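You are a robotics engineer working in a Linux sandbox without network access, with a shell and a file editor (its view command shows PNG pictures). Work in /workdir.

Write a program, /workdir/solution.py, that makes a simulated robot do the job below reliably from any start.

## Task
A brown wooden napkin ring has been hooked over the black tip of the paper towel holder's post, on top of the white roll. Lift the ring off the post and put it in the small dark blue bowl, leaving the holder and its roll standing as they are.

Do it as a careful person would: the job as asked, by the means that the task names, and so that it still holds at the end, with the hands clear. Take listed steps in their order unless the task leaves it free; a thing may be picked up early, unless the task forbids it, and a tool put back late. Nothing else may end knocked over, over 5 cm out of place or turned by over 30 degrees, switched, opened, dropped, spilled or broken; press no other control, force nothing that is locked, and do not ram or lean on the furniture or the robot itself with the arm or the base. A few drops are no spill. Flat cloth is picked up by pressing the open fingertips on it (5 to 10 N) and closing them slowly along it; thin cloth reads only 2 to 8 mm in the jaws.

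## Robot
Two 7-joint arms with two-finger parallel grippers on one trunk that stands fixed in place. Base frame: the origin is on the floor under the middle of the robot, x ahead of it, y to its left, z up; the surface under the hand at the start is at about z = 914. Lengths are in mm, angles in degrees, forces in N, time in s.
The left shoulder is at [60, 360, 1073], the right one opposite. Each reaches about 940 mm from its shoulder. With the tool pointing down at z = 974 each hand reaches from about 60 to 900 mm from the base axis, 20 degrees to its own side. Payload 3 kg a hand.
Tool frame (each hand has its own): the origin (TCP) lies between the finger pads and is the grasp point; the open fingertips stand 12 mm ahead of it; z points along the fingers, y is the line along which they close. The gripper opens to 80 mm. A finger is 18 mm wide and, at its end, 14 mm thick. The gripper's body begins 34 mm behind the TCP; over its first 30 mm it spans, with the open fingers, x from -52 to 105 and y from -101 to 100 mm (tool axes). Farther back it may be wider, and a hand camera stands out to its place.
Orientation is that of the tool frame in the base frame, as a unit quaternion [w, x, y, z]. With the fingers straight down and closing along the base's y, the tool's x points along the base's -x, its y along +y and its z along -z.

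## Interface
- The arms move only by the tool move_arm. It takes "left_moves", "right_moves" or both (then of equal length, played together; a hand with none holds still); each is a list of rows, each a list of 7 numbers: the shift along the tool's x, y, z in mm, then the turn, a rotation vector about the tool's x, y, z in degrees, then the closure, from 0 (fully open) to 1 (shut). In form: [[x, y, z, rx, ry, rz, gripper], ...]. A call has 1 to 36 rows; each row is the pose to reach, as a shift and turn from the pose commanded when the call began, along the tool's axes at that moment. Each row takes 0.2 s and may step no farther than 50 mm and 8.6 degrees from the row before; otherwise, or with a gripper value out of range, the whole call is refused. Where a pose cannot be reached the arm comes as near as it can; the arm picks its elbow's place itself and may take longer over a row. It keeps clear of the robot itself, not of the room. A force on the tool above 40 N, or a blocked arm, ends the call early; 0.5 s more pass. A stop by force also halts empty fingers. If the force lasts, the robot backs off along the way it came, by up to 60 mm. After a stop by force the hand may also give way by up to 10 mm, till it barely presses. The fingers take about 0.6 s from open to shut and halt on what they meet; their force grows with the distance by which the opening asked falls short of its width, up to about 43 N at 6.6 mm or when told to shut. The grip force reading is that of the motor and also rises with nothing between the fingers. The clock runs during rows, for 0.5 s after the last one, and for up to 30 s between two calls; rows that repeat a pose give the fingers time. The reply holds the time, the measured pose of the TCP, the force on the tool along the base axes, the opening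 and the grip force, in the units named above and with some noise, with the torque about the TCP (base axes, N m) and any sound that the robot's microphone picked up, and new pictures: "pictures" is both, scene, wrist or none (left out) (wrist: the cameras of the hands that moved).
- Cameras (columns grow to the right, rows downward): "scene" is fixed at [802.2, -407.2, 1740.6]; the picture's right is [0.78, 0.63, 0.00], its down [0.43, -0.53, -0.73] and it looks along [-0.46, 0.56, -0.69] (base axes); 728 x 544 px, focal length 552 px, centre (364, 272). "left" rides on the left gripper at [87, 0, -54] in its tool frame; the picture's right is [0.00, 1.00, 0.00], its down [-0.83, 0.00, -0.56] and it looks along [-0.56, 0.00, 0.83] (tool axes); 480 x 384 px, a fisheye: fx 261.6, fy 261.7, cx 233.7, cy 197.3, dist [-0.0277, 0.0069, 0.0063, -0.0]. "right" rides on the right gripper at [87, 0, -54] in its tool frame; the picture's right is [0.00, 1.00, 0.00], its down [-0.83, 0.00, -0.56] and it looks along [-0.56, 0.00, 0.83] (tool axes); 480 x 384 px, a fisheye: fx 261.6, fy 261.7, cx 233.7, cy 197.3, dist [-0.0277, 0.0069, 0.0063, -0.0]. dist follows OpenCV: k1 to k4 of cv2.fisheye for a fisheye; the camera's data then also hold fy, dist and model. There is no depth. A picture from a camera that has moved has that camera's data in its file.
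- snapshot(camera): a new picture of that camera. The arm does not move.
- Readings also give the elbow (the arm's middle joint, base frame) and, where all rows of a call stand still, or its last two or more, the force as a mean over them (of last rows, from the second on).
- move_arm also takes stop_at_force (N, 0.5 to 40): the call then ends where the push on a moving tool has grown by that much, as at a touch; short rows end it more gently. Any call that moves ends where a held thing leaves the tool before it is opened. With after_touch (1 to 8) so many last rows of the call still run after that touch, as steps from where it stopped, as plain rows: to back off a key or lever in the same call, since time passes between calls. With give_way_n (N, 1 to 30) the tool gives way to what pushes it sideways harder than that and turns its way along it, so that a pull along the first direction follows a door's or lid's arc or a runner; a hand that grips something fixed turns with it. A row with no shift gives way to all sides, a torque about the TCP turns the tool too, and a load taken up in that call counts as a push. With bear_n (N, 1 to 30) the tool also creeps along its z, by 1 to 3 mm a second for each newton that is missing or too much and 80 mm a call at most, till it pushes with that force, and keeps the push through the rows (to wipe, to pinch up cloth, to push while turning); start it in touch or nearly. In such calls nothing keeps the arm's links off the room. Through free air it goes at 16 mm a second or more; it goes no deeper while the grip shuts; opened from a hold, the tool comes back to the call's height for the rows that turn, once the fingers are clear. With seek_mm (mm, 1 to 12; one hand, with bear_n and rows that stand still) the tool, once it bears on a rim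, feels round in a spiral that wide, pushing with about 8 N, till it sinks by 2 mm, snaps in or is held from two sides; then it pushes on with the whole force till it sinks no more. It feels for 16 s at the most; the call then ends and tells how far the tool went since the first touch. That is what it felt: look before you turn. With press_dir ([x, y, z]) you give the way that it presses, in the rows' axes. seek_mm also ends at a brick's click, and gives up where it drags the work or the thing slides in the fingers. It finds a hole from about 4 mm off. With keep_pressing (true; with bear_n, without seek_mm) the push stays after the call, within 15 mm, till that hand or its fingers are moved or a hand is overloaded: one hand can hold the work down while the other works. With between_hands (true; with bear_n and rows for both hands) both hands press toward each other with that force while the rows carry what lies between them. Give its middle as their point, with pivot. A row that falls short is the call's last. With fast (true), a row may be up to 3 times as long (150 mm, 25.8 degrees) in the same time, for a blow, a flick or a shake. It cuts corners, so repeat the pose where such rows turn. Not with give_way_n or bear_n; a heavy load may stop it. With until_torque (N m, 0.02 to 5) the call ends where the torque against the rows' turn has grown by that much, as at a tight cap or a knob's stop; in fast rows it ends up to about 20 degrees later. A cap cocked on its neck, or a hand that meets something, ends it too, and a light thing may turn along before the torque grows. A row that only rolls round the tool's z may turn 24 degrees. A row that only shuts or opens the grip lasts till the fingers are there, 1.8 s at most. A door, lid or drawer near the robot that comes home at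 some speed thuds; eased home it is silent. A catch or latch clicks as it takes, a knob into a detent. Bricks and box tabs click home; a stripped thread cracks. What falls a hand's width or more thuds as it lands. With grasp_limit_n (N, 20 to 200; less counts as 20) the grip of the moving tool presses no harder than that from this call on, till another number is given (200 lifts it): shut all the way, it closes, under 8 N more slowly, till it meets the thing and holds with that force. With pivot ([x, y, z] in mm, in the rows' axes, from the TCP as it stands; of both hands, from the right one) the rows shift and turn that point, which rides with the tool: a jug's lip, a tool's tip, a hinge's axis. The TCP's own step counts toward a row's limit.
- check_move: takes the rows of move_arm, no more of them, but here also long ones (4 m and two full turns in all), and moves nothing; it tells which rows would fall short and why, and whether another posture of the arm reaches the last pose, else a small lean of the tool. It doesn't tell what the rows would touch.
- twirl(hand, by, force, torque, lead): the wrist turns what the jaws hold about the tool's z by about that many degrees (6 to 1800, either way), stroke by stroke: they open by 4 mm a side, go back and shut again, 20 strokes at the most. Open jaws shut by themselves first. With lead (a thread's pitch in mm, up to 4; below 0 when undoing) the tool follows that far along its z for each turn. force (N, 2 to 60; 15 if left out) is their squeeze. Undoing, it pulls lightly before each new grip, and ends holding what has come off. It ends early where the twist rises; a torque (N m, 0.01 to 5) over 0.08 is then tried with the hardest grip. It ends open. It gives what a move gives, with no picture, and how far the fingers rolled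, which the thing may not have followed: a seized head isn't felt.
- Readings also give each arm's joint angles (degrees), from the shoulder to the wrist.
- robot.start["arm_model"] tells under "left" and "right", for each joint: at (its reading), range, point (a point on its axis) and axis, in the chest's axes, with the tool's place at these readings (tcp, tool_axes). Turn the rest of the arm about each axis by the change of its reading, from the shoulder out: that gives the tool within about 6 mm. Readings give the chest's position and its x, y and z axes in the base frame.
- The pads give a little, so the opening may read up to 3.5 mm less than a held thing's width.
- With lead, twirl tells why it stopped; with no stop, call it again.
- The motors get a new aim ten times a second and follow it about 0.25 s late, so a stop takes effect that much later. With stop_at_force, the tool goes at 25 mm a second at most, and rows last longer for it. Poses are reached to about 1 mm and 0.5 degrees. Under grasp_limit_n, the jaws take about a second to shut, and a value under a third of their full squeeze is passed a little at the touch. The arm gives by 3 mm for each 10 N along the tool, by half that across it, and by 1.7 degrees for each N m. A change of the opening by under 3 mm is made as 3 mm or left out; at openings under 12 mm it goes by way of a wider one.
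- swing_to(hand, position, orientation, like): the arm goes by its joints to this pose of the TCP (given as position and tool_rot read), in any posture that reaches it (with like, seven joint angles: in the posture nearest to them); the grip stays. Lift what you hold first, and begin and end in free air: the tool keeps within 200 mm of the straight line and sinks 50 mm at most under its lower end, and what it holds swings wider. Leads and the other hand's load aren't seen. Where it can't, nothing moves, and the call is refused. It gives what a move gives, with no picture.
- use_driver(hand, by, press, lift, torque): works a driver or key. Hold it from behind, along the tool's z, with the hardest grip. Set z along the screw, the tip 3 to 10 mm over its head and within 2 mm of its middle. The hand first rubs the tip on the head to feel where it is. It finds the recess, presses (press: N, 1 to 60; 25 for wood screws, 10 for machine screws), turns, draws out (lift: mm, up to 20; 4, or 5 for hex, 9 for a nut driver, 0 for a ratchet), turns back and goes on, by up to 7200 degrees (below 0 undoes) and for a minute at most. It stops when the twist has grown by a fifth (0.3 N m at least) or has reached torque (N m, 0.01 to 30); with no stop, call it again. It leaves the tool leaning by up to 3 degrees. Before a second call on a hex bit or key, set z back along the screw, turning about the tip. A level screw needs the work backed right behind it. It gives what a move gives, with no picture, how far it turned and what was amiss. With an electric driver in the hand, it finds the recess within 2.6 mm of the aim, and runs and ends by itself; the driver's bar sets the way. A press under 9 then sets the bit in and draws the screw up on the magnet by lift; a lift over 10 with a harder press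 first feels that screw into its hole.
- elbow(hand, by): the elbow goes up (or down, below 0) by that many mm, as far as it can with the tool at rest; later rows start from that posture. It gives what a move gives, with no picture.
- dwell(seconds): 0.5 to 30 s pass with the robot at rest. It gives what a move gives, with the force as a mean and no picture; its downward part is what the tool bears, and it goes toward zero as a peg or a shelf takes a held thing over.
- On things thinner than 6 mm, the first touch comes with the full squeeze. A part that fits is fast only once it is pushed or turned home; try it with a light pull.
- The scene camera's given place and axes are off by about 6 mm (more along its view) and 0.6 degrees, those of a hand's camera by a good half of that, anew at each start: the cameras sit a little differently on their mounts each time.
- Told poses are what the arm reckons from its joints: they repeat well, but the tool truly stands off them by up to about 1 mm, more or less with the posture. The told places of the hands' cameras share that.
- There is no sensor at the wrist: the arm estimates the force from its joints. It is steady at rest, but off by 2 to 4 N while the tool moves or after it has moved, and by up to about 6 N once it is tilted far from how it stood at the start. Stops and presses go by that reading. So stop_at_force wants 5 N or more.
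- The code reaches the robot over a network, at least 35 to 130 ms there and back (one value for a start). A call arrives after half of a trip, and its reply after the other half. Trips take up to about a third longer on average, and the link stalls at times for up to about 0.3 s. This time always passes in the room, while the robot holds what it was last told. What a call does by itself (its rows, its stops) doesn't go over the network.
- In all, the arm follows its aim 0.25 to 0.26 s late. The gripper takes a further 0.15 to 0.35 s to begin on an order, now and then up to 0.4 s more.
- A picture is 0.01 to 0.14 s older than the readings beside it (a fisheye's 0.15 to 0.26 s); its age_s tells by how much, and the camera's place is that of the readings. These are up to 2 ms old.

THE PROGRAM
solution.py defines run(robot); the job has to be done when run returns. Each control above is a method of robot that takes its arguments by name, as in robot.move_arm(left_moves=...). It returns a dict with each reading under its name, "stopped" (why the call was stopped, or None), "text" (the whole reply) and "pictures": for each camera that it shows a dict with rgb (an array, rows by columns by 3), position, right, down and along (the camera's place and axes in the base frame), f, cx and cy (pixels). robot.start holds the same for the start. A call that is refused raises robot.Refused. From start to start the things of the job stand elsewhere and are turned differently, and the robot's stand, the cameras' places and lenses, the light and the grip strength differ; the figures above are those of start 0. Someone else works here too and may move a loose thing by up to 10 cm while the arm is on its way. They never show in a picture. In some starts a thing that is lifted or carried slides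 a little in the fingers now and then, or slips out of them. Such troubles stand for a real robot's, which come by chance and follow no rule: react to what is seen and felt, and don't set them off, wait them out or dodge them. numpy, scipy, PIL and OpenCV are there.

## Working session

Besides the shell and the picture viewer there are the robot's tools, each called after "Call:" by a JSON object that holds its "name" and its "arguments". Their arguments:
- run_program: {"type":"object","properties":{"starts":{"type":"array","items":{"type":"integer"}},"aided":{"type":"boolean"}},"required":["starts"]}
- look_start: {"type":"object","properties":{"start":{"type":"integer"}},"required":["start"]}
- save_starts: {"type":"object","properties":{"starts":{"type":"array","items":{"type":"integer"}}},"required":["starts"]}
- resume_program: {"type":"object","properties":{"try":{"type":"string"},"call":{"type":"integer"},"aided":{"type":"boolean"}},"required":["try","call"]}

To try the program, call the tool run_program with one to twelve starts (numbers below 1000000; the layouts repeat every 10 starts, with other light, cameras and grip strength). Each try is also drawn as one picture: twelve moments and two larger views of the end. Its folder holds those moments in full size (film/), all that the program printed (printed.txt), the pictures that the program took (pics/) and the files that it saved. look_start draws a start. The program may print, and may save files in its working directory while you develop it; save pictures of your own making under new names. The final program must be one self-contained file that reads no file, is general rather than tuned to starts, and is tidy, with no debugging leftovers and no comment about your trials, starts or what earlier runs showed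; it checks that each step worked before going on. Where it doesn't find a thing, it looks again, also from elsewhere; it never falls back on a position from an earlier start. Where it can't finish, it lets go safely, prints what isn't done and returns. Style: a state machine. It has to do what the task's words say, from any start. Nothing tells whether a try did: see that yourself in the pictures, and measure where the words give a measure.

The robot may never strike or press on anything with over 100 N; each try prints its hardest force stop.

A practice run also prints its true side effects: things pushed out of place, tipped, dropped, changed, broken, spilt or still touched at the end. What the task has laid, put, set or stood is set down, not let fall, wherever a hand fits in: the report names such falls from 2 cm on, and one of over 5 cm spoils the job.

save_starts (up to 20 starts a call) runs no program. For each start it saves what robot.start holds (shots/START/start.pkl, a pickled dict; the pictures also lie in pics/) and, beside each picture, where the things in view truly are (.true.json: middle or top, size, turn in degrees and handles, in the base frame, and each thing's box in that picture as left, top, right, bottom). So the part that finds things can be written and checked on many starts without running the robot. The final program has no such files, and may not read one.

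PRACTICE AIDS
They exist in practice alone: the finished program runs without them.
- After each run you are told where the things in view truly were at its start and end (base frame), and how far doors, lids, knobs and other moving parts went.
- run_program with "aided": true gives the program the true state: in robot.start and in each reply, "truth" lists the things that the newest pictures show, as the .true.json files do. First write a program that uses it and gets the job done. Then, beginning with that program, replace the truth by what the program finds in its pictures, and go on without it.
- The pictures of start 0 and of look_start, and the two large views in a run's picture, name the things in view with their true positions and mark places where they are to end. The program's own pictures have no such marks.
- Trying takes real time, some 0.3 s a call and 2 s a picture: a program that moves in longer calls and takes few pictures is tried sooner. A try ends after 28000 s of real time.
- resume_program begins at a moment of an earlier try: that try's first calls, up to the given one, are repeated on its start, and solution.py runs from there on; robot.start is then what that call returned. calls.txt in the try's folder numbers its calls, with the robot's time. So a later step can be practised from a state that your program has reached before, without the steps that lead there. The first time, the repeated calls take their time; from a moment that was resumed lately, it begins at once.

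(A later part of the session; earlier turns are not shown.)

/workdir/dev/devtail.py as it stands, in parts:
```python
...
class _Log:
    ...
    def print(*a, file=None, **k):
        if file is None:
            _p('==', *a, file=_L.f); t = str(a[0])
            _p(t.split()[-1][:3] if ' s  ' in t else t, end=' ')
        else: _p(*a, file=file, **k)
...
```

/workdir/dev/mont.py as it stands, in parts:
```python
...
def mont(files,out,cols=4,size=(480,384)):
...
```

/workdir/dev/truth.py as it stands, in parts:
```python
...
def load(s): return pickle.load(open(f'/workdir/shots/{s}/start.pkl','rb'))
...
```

```bash
cd /workdir; cut -c1-210 runs/006_start101/trace.txt | sed -n '/lift/,$p' | head -75
```

```text
==  14.7 s  lift
12 move_arm ('right', 12, 10.0) 17.8 [612.3, 91.4, 1268.1] [0.7, -0.4, 0.7] 47.5 None
==  17.8 s  carry
      plan_release ('plan', array([ 686.7, -106.6,  944. ]), array([-158.,    0., -180.]), 'up', array([ 0.,  0., -1.]), 56, np.float64(2.0), 944)
13 move_arm ('right', 1, None) 18.6 [611.8, 91.4, 1282.4] [0.4, -0.4, 0.3] 47.5 None
14 move_arm ('right', 8, None) 22.4 [685.9, -107.2, 1284.7] [0.0, 0.4, 0.4] 0.0 None
15 snapshot right None None None None None
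16 snapshot left None None None None None
      camera_error [ 2.2  4.1 -5.6]
17 snapshot scene None None None None None
==  22.4 s  withdraw
18 move_arm ('right', 2, None) 24.6 [686.0, -107.2, 1284.7] [0.1, 0.4, 0.4] 79.9 None
19 snapshot right None None None None None
20 snapshot left None None None None None
      camera_error [ 2.2  4.1 -5.6]
21 snapshot scene None None None None None
==  24.6 s  survey
      find_ring (array([ 617.2,   79.3, 1218.5]), 53)
      fit_rim [ 669.2 -104.2]
      find_bowl [ 669.2 -104.2]
      find_cup [ 882.6 -141.9]
      find_holder [613.   87.1]
      note_ring [ 617.2   79.3 1218.5] [-73.8  30.3  60.3]
==  24.6 s  choose
      plan_grasp ('plan', array([ 617.2,   79.3, 1219.5]), array([157.7,   0. , 180. ]), 'up', array([ 0., -0., -1.]), 80, np.float64(0.1), 1211)
      plan_release ('plan', array([ 669.2, -104.3,  947.8]), array([157.7,   0. , 175. ]), 'up', array([ 0. ,  0.1, -1. ]), 56, np.float64(5.3), 946)
      plan_grasp ('plan', array([ 617.2,   79.3, 1219.5]), array([157.7,  12.5, 173. ]), 'up', array([ 0.2,  0. , -1. ]), 80, np.float64(12.4), 1217)
      plan_release ('plan', array([ 669.4, -104. ,  946.3]), array([-157.2,    0. , -180. ]), 'up', array([ 0.,  0., -1.]), 58, np.float64(0.0), 944)
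==  24.6 s  approach
22 move_arm ('right', 9, None) 29.3 [617.4, 79.3, 1319.6] [0.6, -0.5, 0.8] 79.9 None
23 snapshot right None None None None None
24 snapshot left None None None None None
25 snapshot scene None None None None None
      fit_rim [ 685.  -106.9]
      find_bowl [ 685.  -106.9]
      find_cup [ 879.4 -144. ]
      find_holder [620.5  87.1]
      note_ring [ 611.2   84.1 1220.1] [ 15.8 -87.6  45.6]
      plan_grasp ('plan', array([ 611.2,   84.1, 1221.1]), array([ -79.7,   12.5, -173. ]), 'up', array([ 0.1,  0.2, -1. ]), 80, np.float64(12.4), 1218)
26 move_arm ('right', 24, None) 35.6 [611.4, 83.9, 1283.5] [0.4, 0.4, 1.5] 79.9 None
27 move_arm ('right', 1, None) 36.4 [611.3, 84.2, 1270.5] [0.5, -0.2, 2.0] 79.9 None
28 snapshot right None None None None None
      note_ring [ 611.7   85.7 1221.3] [ 17.3 -86.4  47.3]
      plan_grasp ('plan', array([ 611.7,   85.7, 1222.3]), array([ -78.7,   12.5, -173. ]), 'up', array([ 0.1,  0.2, -1. ]), 80, np.float64(12.5), 1218)
==  36.4 s  enclose
29 move_arm ('right', 1, None) 37.6 [611.3, 86.2, 1267.5] [0.3, -0.9, 1.9] 79.9 None
30 move_arm ('right', 10, 6.0) 40.2 [611.4, 85.5, 1223.2] [0.3, -1.0, 2.2] 79.9 None
31 snapshot right None None None None None
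==  40.2 s  close
32 move_arm ('right', 2, None) 42.5 [611.5, 85.8, 1222.9] [0.2, -0.5, 0.9] 47.9 None
==  42.5 s  lift
33 move_arm ('right', 11, 10.0) 45.4 [612.1, 85.1, 1277.0] [0.3, -0.3, -6.0] 47.7 None
==  45.4 s  carry
      plan_release ('plan', array([ 685.4, -106.7,  947.9]), array([-158.,    0., -180.]), 'up', array([ 0.,  0., -1.]), 58, np.float64(0.0), 944)
34 move_arm ('right', 1, None) 46.2 [612.2, 85.1, 1283.2] [-0.2, -0.1, -6.2] 46.3 None
35 move_arm ('right', 16, None) 50.0 [685.1, -106.3, 1281.7] [0.6, 0.7, 0.7] 46.3 None
36 snapshot right None None None None None
37 snapshot left None None None None None
38 snapshot scene None None None None None
      fit_rim [ 668.1 -104.9]
      find_bowl [ 668.1 -104.9]
      find_cup [ 883.9 -141.6]
      find_holder [643.   12.1]
      note_hold [8.4 0.4 3.3] [ 75.6  -7.9 -65. ]
==  50.0 s  lower
      plan_release ('plan', array([667.5, -97.2, 951.8]), array([-82.2,  10. , 180. ]), 'up', array([-0. ,  0.2, -1. ]), 58, np.float64(22.0), 951)
39 move_arm ('right', 15, None) 54.8 [667.4, -97.6, 1283.0] [0.0, 0.1, 0.5] 46.3 None
40 move_arm ('right', 7, None) 56.9 [668.4, -97.0, 1112.2] [-1.1, -0.8, 1.8] 46.3 None
41 snapshot right None None None None None
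      fit_rim [ 670.  -105.9]
      note_hold [ 4.6 -0.7  5.4] [ 75.6  -7.9 -65. ]
      plan_release ('plan', array([ 668.3, -102.6,  953.2]), array([ -74.9,   10. , -180. ]), 'up', array([-0. ,  0.2, -1. ]), 58, np.float64(15.0), 951)
42 move_arm ('right', 4, None) 58.9 [668.1, -102.0, 1023.4] [0.0, -0.4, 1.2] 46.3 None
43 snapshot right None None None None None
      fit_rim [ 670.  -104.9]
```

View /workdir/runs/006_start101/film.png

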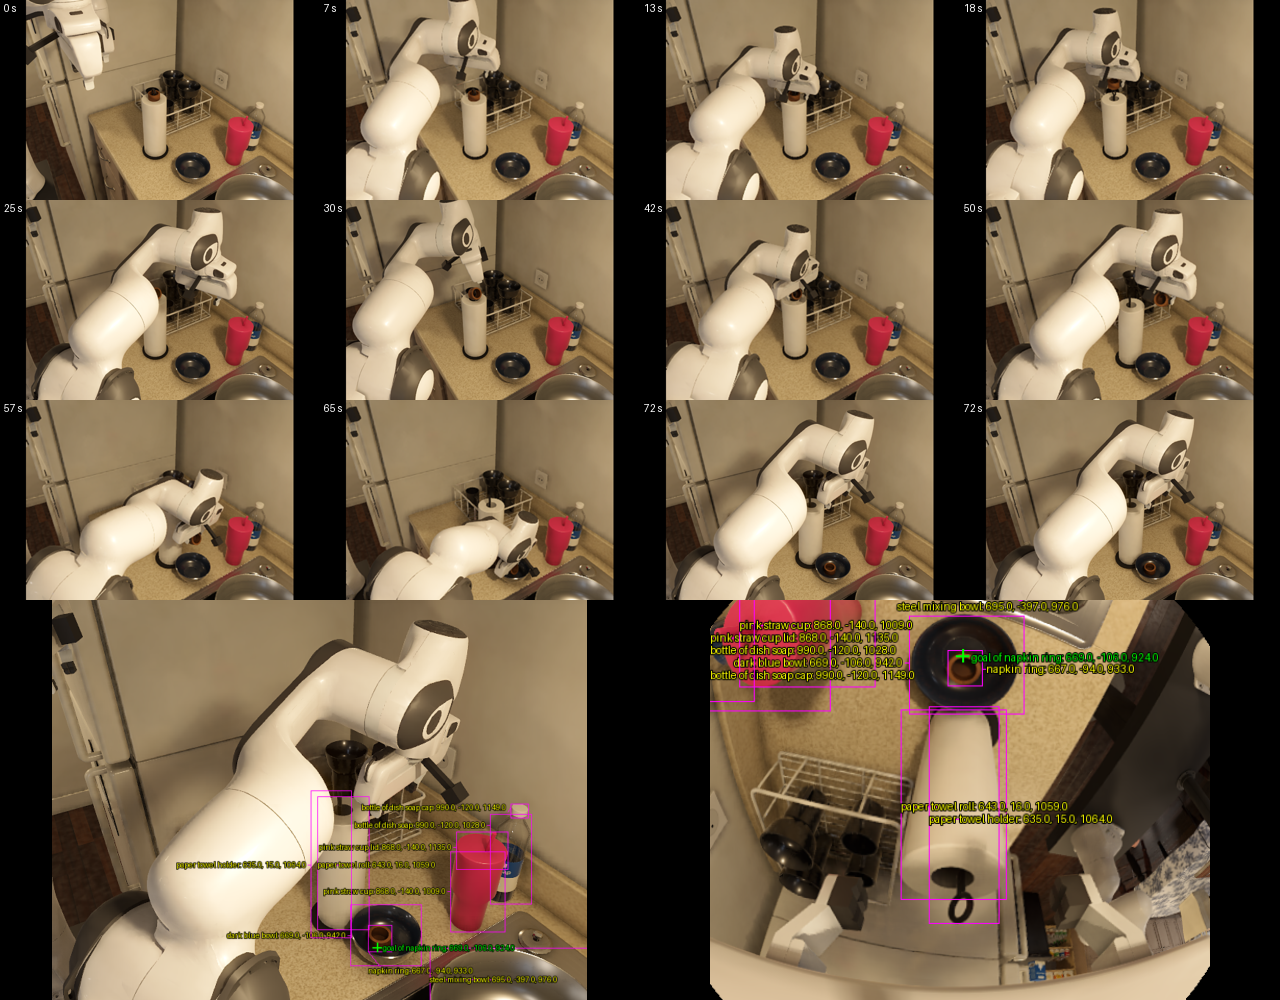

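```bash
cd /workdir; cat > dev/pics.py <<'E'
import sys, pickle, cv2, numpy as np
sys.path.insert(0,'dev'); from mont import mont
ims=[]
for a in sys.argv[2:]:
    d,idx=a.split(':'); L=pickle.load(open(f'runs/{d}/log.pkl','rb'))
    for i in idx.split(','):
        for cam,p in L[int(i)][2]['pictures'].items():
            im=cv2.resize(np.ascontiguousarray(p['rgb'][...,::-1]),(480,384),interpolation=cv2.INTER_AREA); cv2.putText(im,f'{d[9:]}:{i} {cam}',(5,18),0,0.55,(0,255,0),2); ims.append(im)
mont(ims,'dev/a.png',int(sys.argv[1]))
E
for s in 102 108; do cut -c1-170 runs/006_start$s/trace.txt | sed -n '/withdraw/,$p' | grep -v "snapshot left\|snapshot scene\|camera_error\|find_cup\|fit_rim\|plan_release" | head -34; done; python3 dev/pics.py 3 006_start101:23,28,31 006_start102:23,27,30 006_start108:23,27,30
```

```text
==  21.4 s  withdraw
18 move_arm ('right', 2, None) 23.4 [482.7, -53.1, 1283.0] [0.3, 1.4, -1.4] 80.0 None
19 snapshot right None None None None None
==  23.4 s  survey
      find_ring (array([ 608.8,  129.6, 1221.1]), 68)
      find_bowl [482.4 -58.6]
      find_holder [609.7 138.1]
      note_ring [ 608.8  129.6 1221.1] [ 37.1  84.7 -38.1]
==  23.4 s  choose
      plan_grasp ('plan', array([ 608.8,  129.6, 1222.1]), array([-113.6,    0. , -180. ]), 'up', array([ 0.,  0., -1.]), 80, np.float64(2.7), 1211)
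      plan_grasp ('plan', array([ 608.8,  129.6, 1222.1]), array([-113.6,   20. , -180. ]), 'up', array([ 0.1,  0.3, -0.9]), 80, np.float64(8.7), 1213)
==  23.4 s  approach
22 move_arm ('right', 9, None) 26.6 [609.2, 129.9, 1321.1] [0.5, 1.0, 2.1] 80.0 None
23 snapshot right None None None None None
      find_bowl [479.  -53.1]
      find_holder [609.7 138.1]
      note_ring [ 608.8  132.1 1220.9] [-23.3 -93.6  26.3]
      plan_grasp ('plan', array([ 608.8,  132.1, 1221.9]), array([-104. ,   22.5, -180. ]), 'up', array([ 0.1,  0.4, -0.9]), 80, np.float64(10.3), 1214)
26 move_arm ('right', 2, None) 28.3 [608.4, 131.1, 1284.8] [0.7, 0.1, 1.2] 80.0 None
27 move_arm ('right', 1, None) 29.0 [609.1, 132.2, 1270.7] [1.5, -0.3, 0.4] 80.0 None
28 snapshot right None None None None None
      note_ring [ 608.8  130.4 1223.7] [ 14.   92.8 -34.6]
      plan_grasp ('plan', array([ 608.8,  130.4, 1224.7]), array([ -98.6,   25. , -180. ]), 'up', array([ 0.1,  0.4, -0.9]), 80, np.float64(11.2), 1214)
==  29.0 s  enclose
29 move_arm ('right', 2, None) 30.3 [608.6, 131.0, 1269.5] [1.6, 0.7, 0.5] 80.0 None
30 move_arm ('right', 9, 6.0) 32.6 [609.0, 130.1, 1224.6] [1.0, -1.3, 1.7] 80.0 None
31 snapshot right None None None None None
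==  32.6 s  close
32 move_arm ('right', 2, None) 34.8 [609.1, 130.2, 1224.6] [1.0, -1.2, 1.7] 48.8 None
==  34.8 s  lift
33 move_arm ('right', 12, 10.0) 37.7 [608.7, 130.2, 1278.8] [0.9, 0.1, -6.6] 48.8 None
==  37.7 s  carry
34 move_arm ('right', 10, None) 40.3 [478.2, -53.1, 1283.9] [0.0, 1.2, 0.0] 48.8 None
35 snapshot right None None None None None
==  21.3 s  withdraw
18 move_arm ('right', 2, None) 23.3 [510.4, -119.2, 1283.4] [-0.5, 1.2, -0.1] 79.4 None
19 snapshot right None None None None None
==  23.3 s  survey
      find_ring (array([ 599.5,   20.1, 1220.9]), 86)
      find_bowl [ 515.5 -117.8]
      find_holder [609.2  38.7]
      note_ring [ 599.5   20.1 1220.9] [65.3 75.5 -6.5]
==  23.3 s  choose
      plan_grasp ('plan', array([ 599.5,   20.1, 1221.9]), array([-130.9,    0. , -180. ]), 'up', array([ 0.,  0., -1.]), 80, np.float64(2.4), 1211)
      plan_grasp ('plan', array([ 599.5,   20.1, 1221.9]), array([-130.9,    2.5, -180. ]), 'up', array([ 0.,  0., -1.]), 80, np.float64(1.4), 1211)
==  23.3 s  approach
22 move_arm ('right', 7, None) 26.2 [599.5, 20.7, 1320.9] [-1.1, 0.8, 0.2] 79.4 None
23 snapshot right None None None None None
      find_bowl [ 509.7 -120.1]
      find_holder [609.2  38.7]
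      note_ring [ 596.9   21.2 1218.8] [-64.1 -76.4   8. ]
      plan_grasp ('plan', array([ 596.9,   21.2, 1219.8]), array([-130. ,    2.5, -180. ]), 'up', array([ 0.,  0., -1.]), 80, np.float64(1.4), 1211)
26 move_arm ('right', 2, None) 28.0 [596.9, 21.2, 1270.0] [0.2, -0.4, -0.4] 79.4 None
27 snapshot right None None None None None
      note_ring [ 595.9   21.1 1219.6] [-64.  -76.4   8. ]
      plan_grasp ('plan', array([ 595.9,   21.1, 1220.6]), array([-129.9,    2.5, -180. ]), 'up', array([ 0.,  0., -1.]), 80, np.float64(1.4), 1211)
==  28.0 s  enclose
28 move_arm ('right', 1, None) 29.3 [595.3, 20.6, 1265.0] [-0.7, -0.1, 0.5] 79.4 None
29 move_arm ('right', 9, 6.0) 31.7 [596.1, 21.9, 1221.6] [-0.3, 0.5, 1.0] 79.4 None
30 snapshot right None None None None None
==  31.7 s  close
31 move_arm ('right', 2, None) 33.7 [596.1, 22.1, 1221.8] [-0.4, 0.5, 1.0] 47.1 None
==  33.7 s  lift
32 move_arm ('right', 11, 10.0) 36.2 [595.8, 20.8, 1268.4] [-0.3, 0.6, 0.1] 1.9 stopped in row 10 (right hand): the held thing left the tool; the commanded pose is now th
==  36.2 s  withdraw
33 move_arm ('right', 1, None) 37.1 [596.1, 20.6, 1282.9] [-0.8, 0.6, 0.8] 0.0 None
34 move_arm ('right', 2, None) 38.7 [596.0, 20.7, 1282.7] [-0.7, 0.6, 0.8] 80.0 None
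35 snapshot right None None None None None
```

View /workdir/dev/a.png

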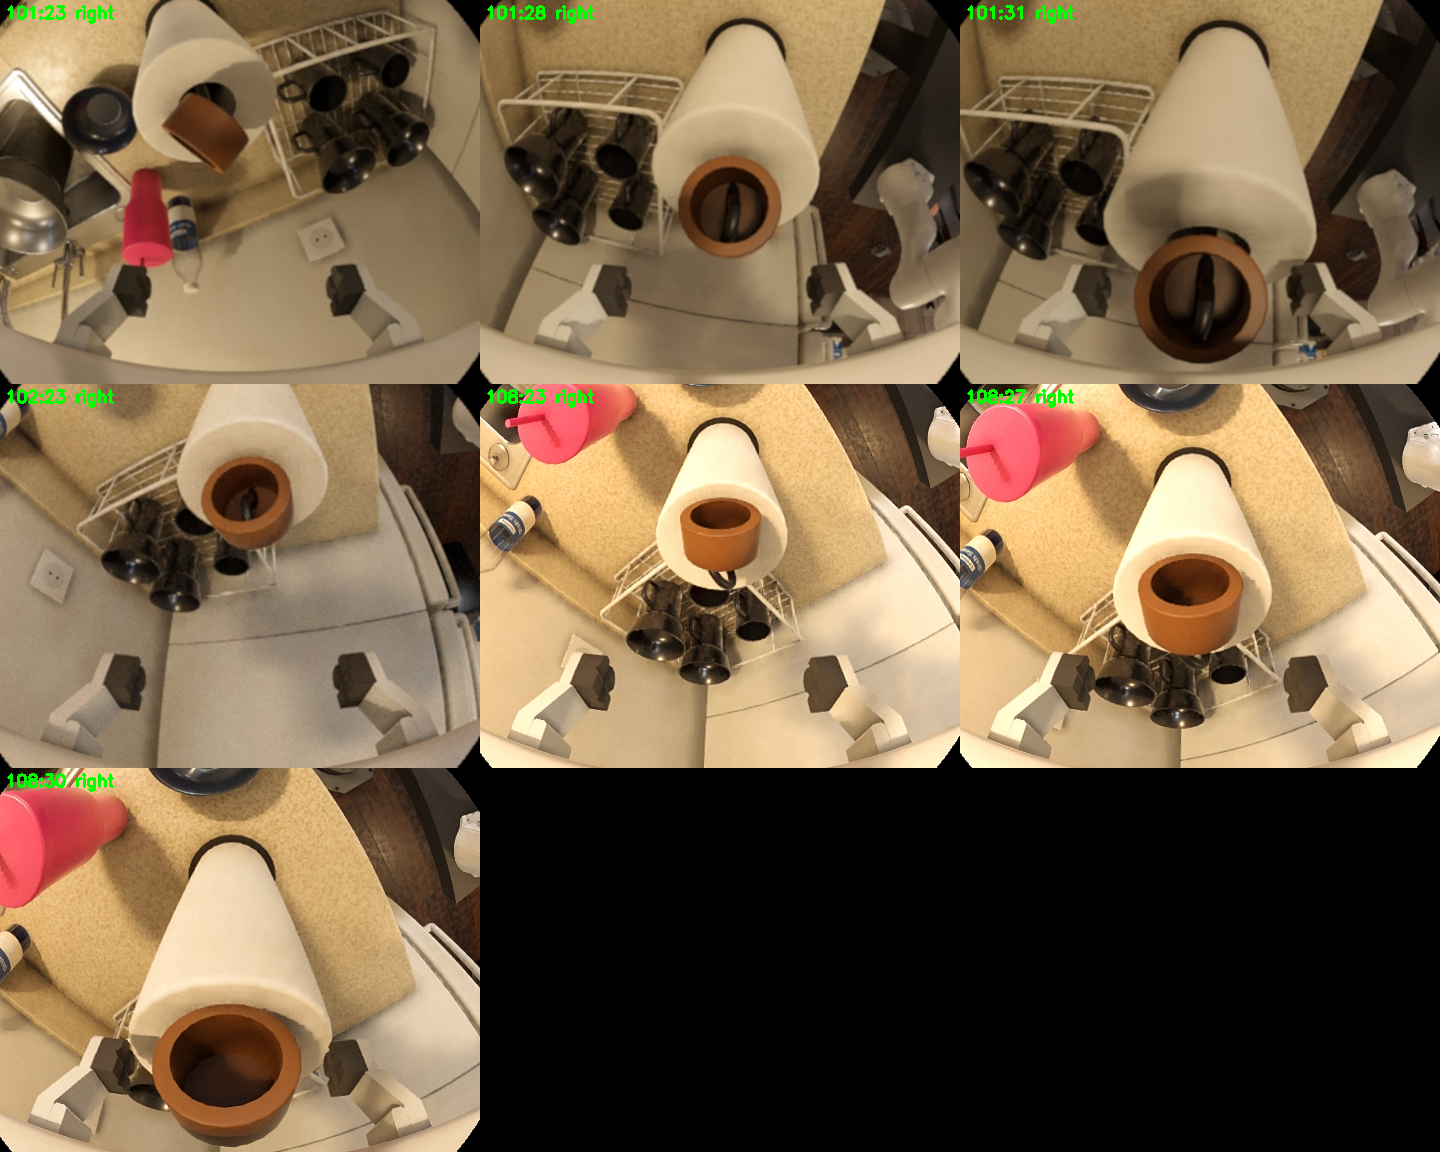

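```bash
cd /workdir; for s in 100 109 103; do echo; cut -c1-170 runs/006_start$s/trace.txt | sed -n '/withdraw/,$p' | grep -v "snapshot left\|snapshot scene\|camera_error\|find_cup\|fit_rim\|find_holder\|plan_release\|move_arm" | head -30; done; python3 - <<'E'
import glob,pickle,numpy as np
out=[]
for d in sorted(glob.glob('runs/00[456]*')):
    L=pickle.load(open(d+'/log.pkl','rb')); prev=None
    for n,kw,r in L:
        if n=='move_arm' and 'right_moves' in kw:
            if kw.get('stop_at_force')==10 and kw['right_moves'][-1][6]==1: out.append(round(r['right_force'][2]-prev['right_force'][2],1))
            prev=r
print(sorted(out))
L=pickle.load(open('runs/006_start108/log.pkl','rb')); print(L[32][2]['text'][:900])
E
```

```text
==  23.2 s  withdraw
23 snapshot right None None None None None
==  27.6 s  survey
      find_ring (array([429.8, -61. , 937.5]), 0)
      find_bowl [446.  -57.6]
      note_ring [429.8 -61.  937.5] [  0.   0. 100.]
==  27.6 s  choose
      plan_grasp ('plan', array([429.8, -61. , 949.4]), array([-168.7,   -2.5, -180. ]), 'up', array([-0., -0., -1.]), 61, np.float64(16.8), 949)
      plan_grasp ('plan', array([429.8, -61. , 949.6]), array([-171.,   -5.,  180.]), 'up', array([-0.1, -0. , -1. ]), 61, np.float64(16.6), 950)
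==  27.6 s  approach
27 snapshot right None None None None None
      find_bowl [445.7 -57. ]
      note_ring [431.2 -60.9 939.4] [  0.   0. 100.]
      plan_grasp ('plan', array([431.2, -60.9, 949.2]), array([-163.6,    0. , -180. ]), 'up', array([ 0.,  0., -1.]), 61, np.float64(12.0), 949)
32 snapshot right None None None None None
      note_ring [436.9 -61.4 933.7] [-36.8 -50.6  78. ]
      plan_grasp None
==  44.6 s  withdraw
35 snapshot right None None None None None
==  48.0 s  survey
      find_ring (array([429.9, -60.4, 937.4]), 0)
      find_bowl [445.5 -57.3]
      note_ring [429.9 -60.4 937.4] [  0.   0. 100.]
==  48.0 s  choose
      plan_grasp ('plan', array([429.9, -60.4, 949.1]), array([-168.7,   -2.5,  180. ]), 'up', array([-0., -0., -1.]), 61, np.float64(16.5), 949)
      plan_grasp ('plan', array([429.9, -60.4, 949.2]), array([-171.,   -5.,  180.]), 'up', array([-0.1, -0. , -1. ]), 61, np.float64(16.2), 949)
==  48.0 s  approach
39 snapshot right None None None None None
      find_bowl [444.4 -57.1]
      note_ring [430.3 -60.7 938.6] [  0.   0. 100.]

==  24.0 s  withdraw
23 snapshot right None None None None None
==  28.2 s  survey
      find_ring (array([ 541.9, -117. ,  942.8]), 0)
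      find_bowl [ 554.9 -111.5]
      note_ring [ 541.9 -117.   942.8] [  0.   0. 100.]
==  28.2 s  choose
      plan_grasp ('plan', array([ 541.9, -117. ,  948.7]), array([-157.2,    0. , -180. ]), 'up', array([ 0.,  0., -1.]), 61, np.float64(7.6), 949)
      plan_grasp ('plan', array([ 541.9, -117. ,  949.3]), array([-153.2,    0. ,  180. ]), 'up', array([ 0.,  0., -1.]), 61, np.float64(6.4), 949)
==  28.2 s  approach
27 snapshot right None None None None None
      find_bowl [ 554.6 -111.5]
      note_ring [ 545.2 -116.7  929.6] [  0.   0. 100.]
      plan_grasp None
==  30.6 s  withdraw
30 snapshot right None None None None None
==  30.6 s  survey
      find_ring (array([ 545.1, -116.7,  929.6]), 0)
      find_bowl [ 554.7 -111.6]
      note_ring [ 545.1 -116.7  929.6] [  0.   0. 100.]
==  30.6 s  choose
      plan_grasp None
      plan_grasp None
==  30.6 s  give_up
== Not done: no hand can get at both the ring and the bowl.

==  21.6 s  withdraw
19 snapshot right None None None None None
==  23.3 s  survey
      find_ring (array([603.7, -39.7, 935.5]), 87)
      find_bowl [ 545.7 -107.3]
      note_ring [603.7 -39.7 935.5] [-28.  -95.8  -5.4]
==  23.3 s  choose
      plan_grasp None
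      plan_grasp None
==  23.3 s  give_up
== Not done: no hand can get at both the ring and the bowl.
[-8.3, -6.9, -3.2, -3.2, -2.6, -2.6, -2.4, -2.3, -1.8, -1.7, -1.7, -1.6, -1.2, -1.2, -1.2, -1.2, -1.1, -1.0, -0.9, -0.8, -0.7, -0.6, -0.6, -0.6, -0.4, -0.2, 0.2, 0.3, 0.3, 0.4, 0.5, 1.0, 1.6]
time_s: 36.2
left_position: [249.8, 180.0, 1469.6]
left_tool_rot: [0.068, 0.216, 0.974, -0.013]
left_force: [0.3, -0.1, 0.1]
left_torque: [0.18, 0.19, -0.12]
left_width: 80.0
left_grasp_force: 0.0
left_joint angles: [27.7, -37.0, 7.4, 91.5, 3.5, 117.4, 10.8]
left_elbow: [-55.9, 408.8, 1375.0]
right_position: [595.8, 20.8, 1268.4]
right_tool_rot: [0.02, -0.425, 0.905, 0.009]
right_force: [-0.3, 0.6, 0.1]
right_torque: [-0.11, -0.02, 0.0]
right_width: 1.9
right_grasp_force: 0.0
right_joint angles: [21.5, 22.2, 19.8, 60.9, -6.9, 95.6, -11.4]
right_elbow: [228.1, -263.9, 1336.1]
right joints allow a turn about the tool's z of: [130.0, -200.0]
chest position: [-0.1, -0.1, 1072.8]
chest axes: [[1.0, 0.0, 0.0001], [0.0, 1.0, 0.0001], [-0.0001, -0.0001, 1.0]]
stopped in row 10 (right hand): the held thing left the tool; the commanded pose is now the measured one
```

```bash
cd /workdir; grep -n "snapshot right" runs/006_start100/trace.txt | cut -d: -f2 | cut -d' ' -f1 | tr '\n' ' '; grep "note_ring" runs/006_start100/trace.txt | cut -c16-70 | tr '\n' ';'; python3 dev/pics.py 3 006_start100:27,32,44,46,49 006_start103:19,20,21 006_start109:27
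```

```text
3 7 10 15 19 23 27 32 35 39 44 49 56 60 64 69 72 76 80 83 87 91 94 98 102 105 109 113 116  [ 555.5  140.6 1212.5] [  0.   0. 100.]; [ 559.9  140.6 1209.7] [  0.   0. 100.]; [ 559.5  139.5 1211.7] [  0.   0. 100.]; [429.8 -61.  937.5] [  0.   0. 100.]; [431.2 -60.9 939.4] [  0.   0. 100.]; [436.9 -61.4 933.7] [-36.8 -50.6  78. ]; [429.9 -60.4 937.4] [  0.   0. 100.]; [430.3 -60.7 938.6] [  0.   0. 100.]; [436.2 -62.9 933.7] [  0.   0. 100.]; [435.7 -63.2 935.1] [  0.   0. 100.]; [430.2 -60.6 938.5] [  0.   0. 100.]; [429.7 -59.6 937.2] [  0.   0. 100.]; [438.2 -63.3 930.7] [-19.8  27.   94.2]; [430.6 -60.2 938.2] [  0.   0. 100.]; [430.4 -60.6 939.3] [  0.   0. 100.]; [436.9 -61.7 934.2] [-37.6 -50.4  77.7]; [431.1 -61.6 938.4] [  0.   0. 100.]; [430.8 -61.  940.1] [  0.   0. 100.]; [438.2 -61.8 932.5] [ 34.7  53.7 -76.9]; [430.5 -60.8 936.9] [  0.   0. 100.]; [432.1 -61.1 938.4] [  0.   0. 100.]; [438.  -61.6 932.1] [-34.6 -52.2  78. ]; [429.5 -60.7 937.6] [  0.   0. 100.]; [430.2 -61.1 937.1] [  0.   0. 100.]; [438.5 -62.4 930.8] [-34.9 -48.5  80.2];
```

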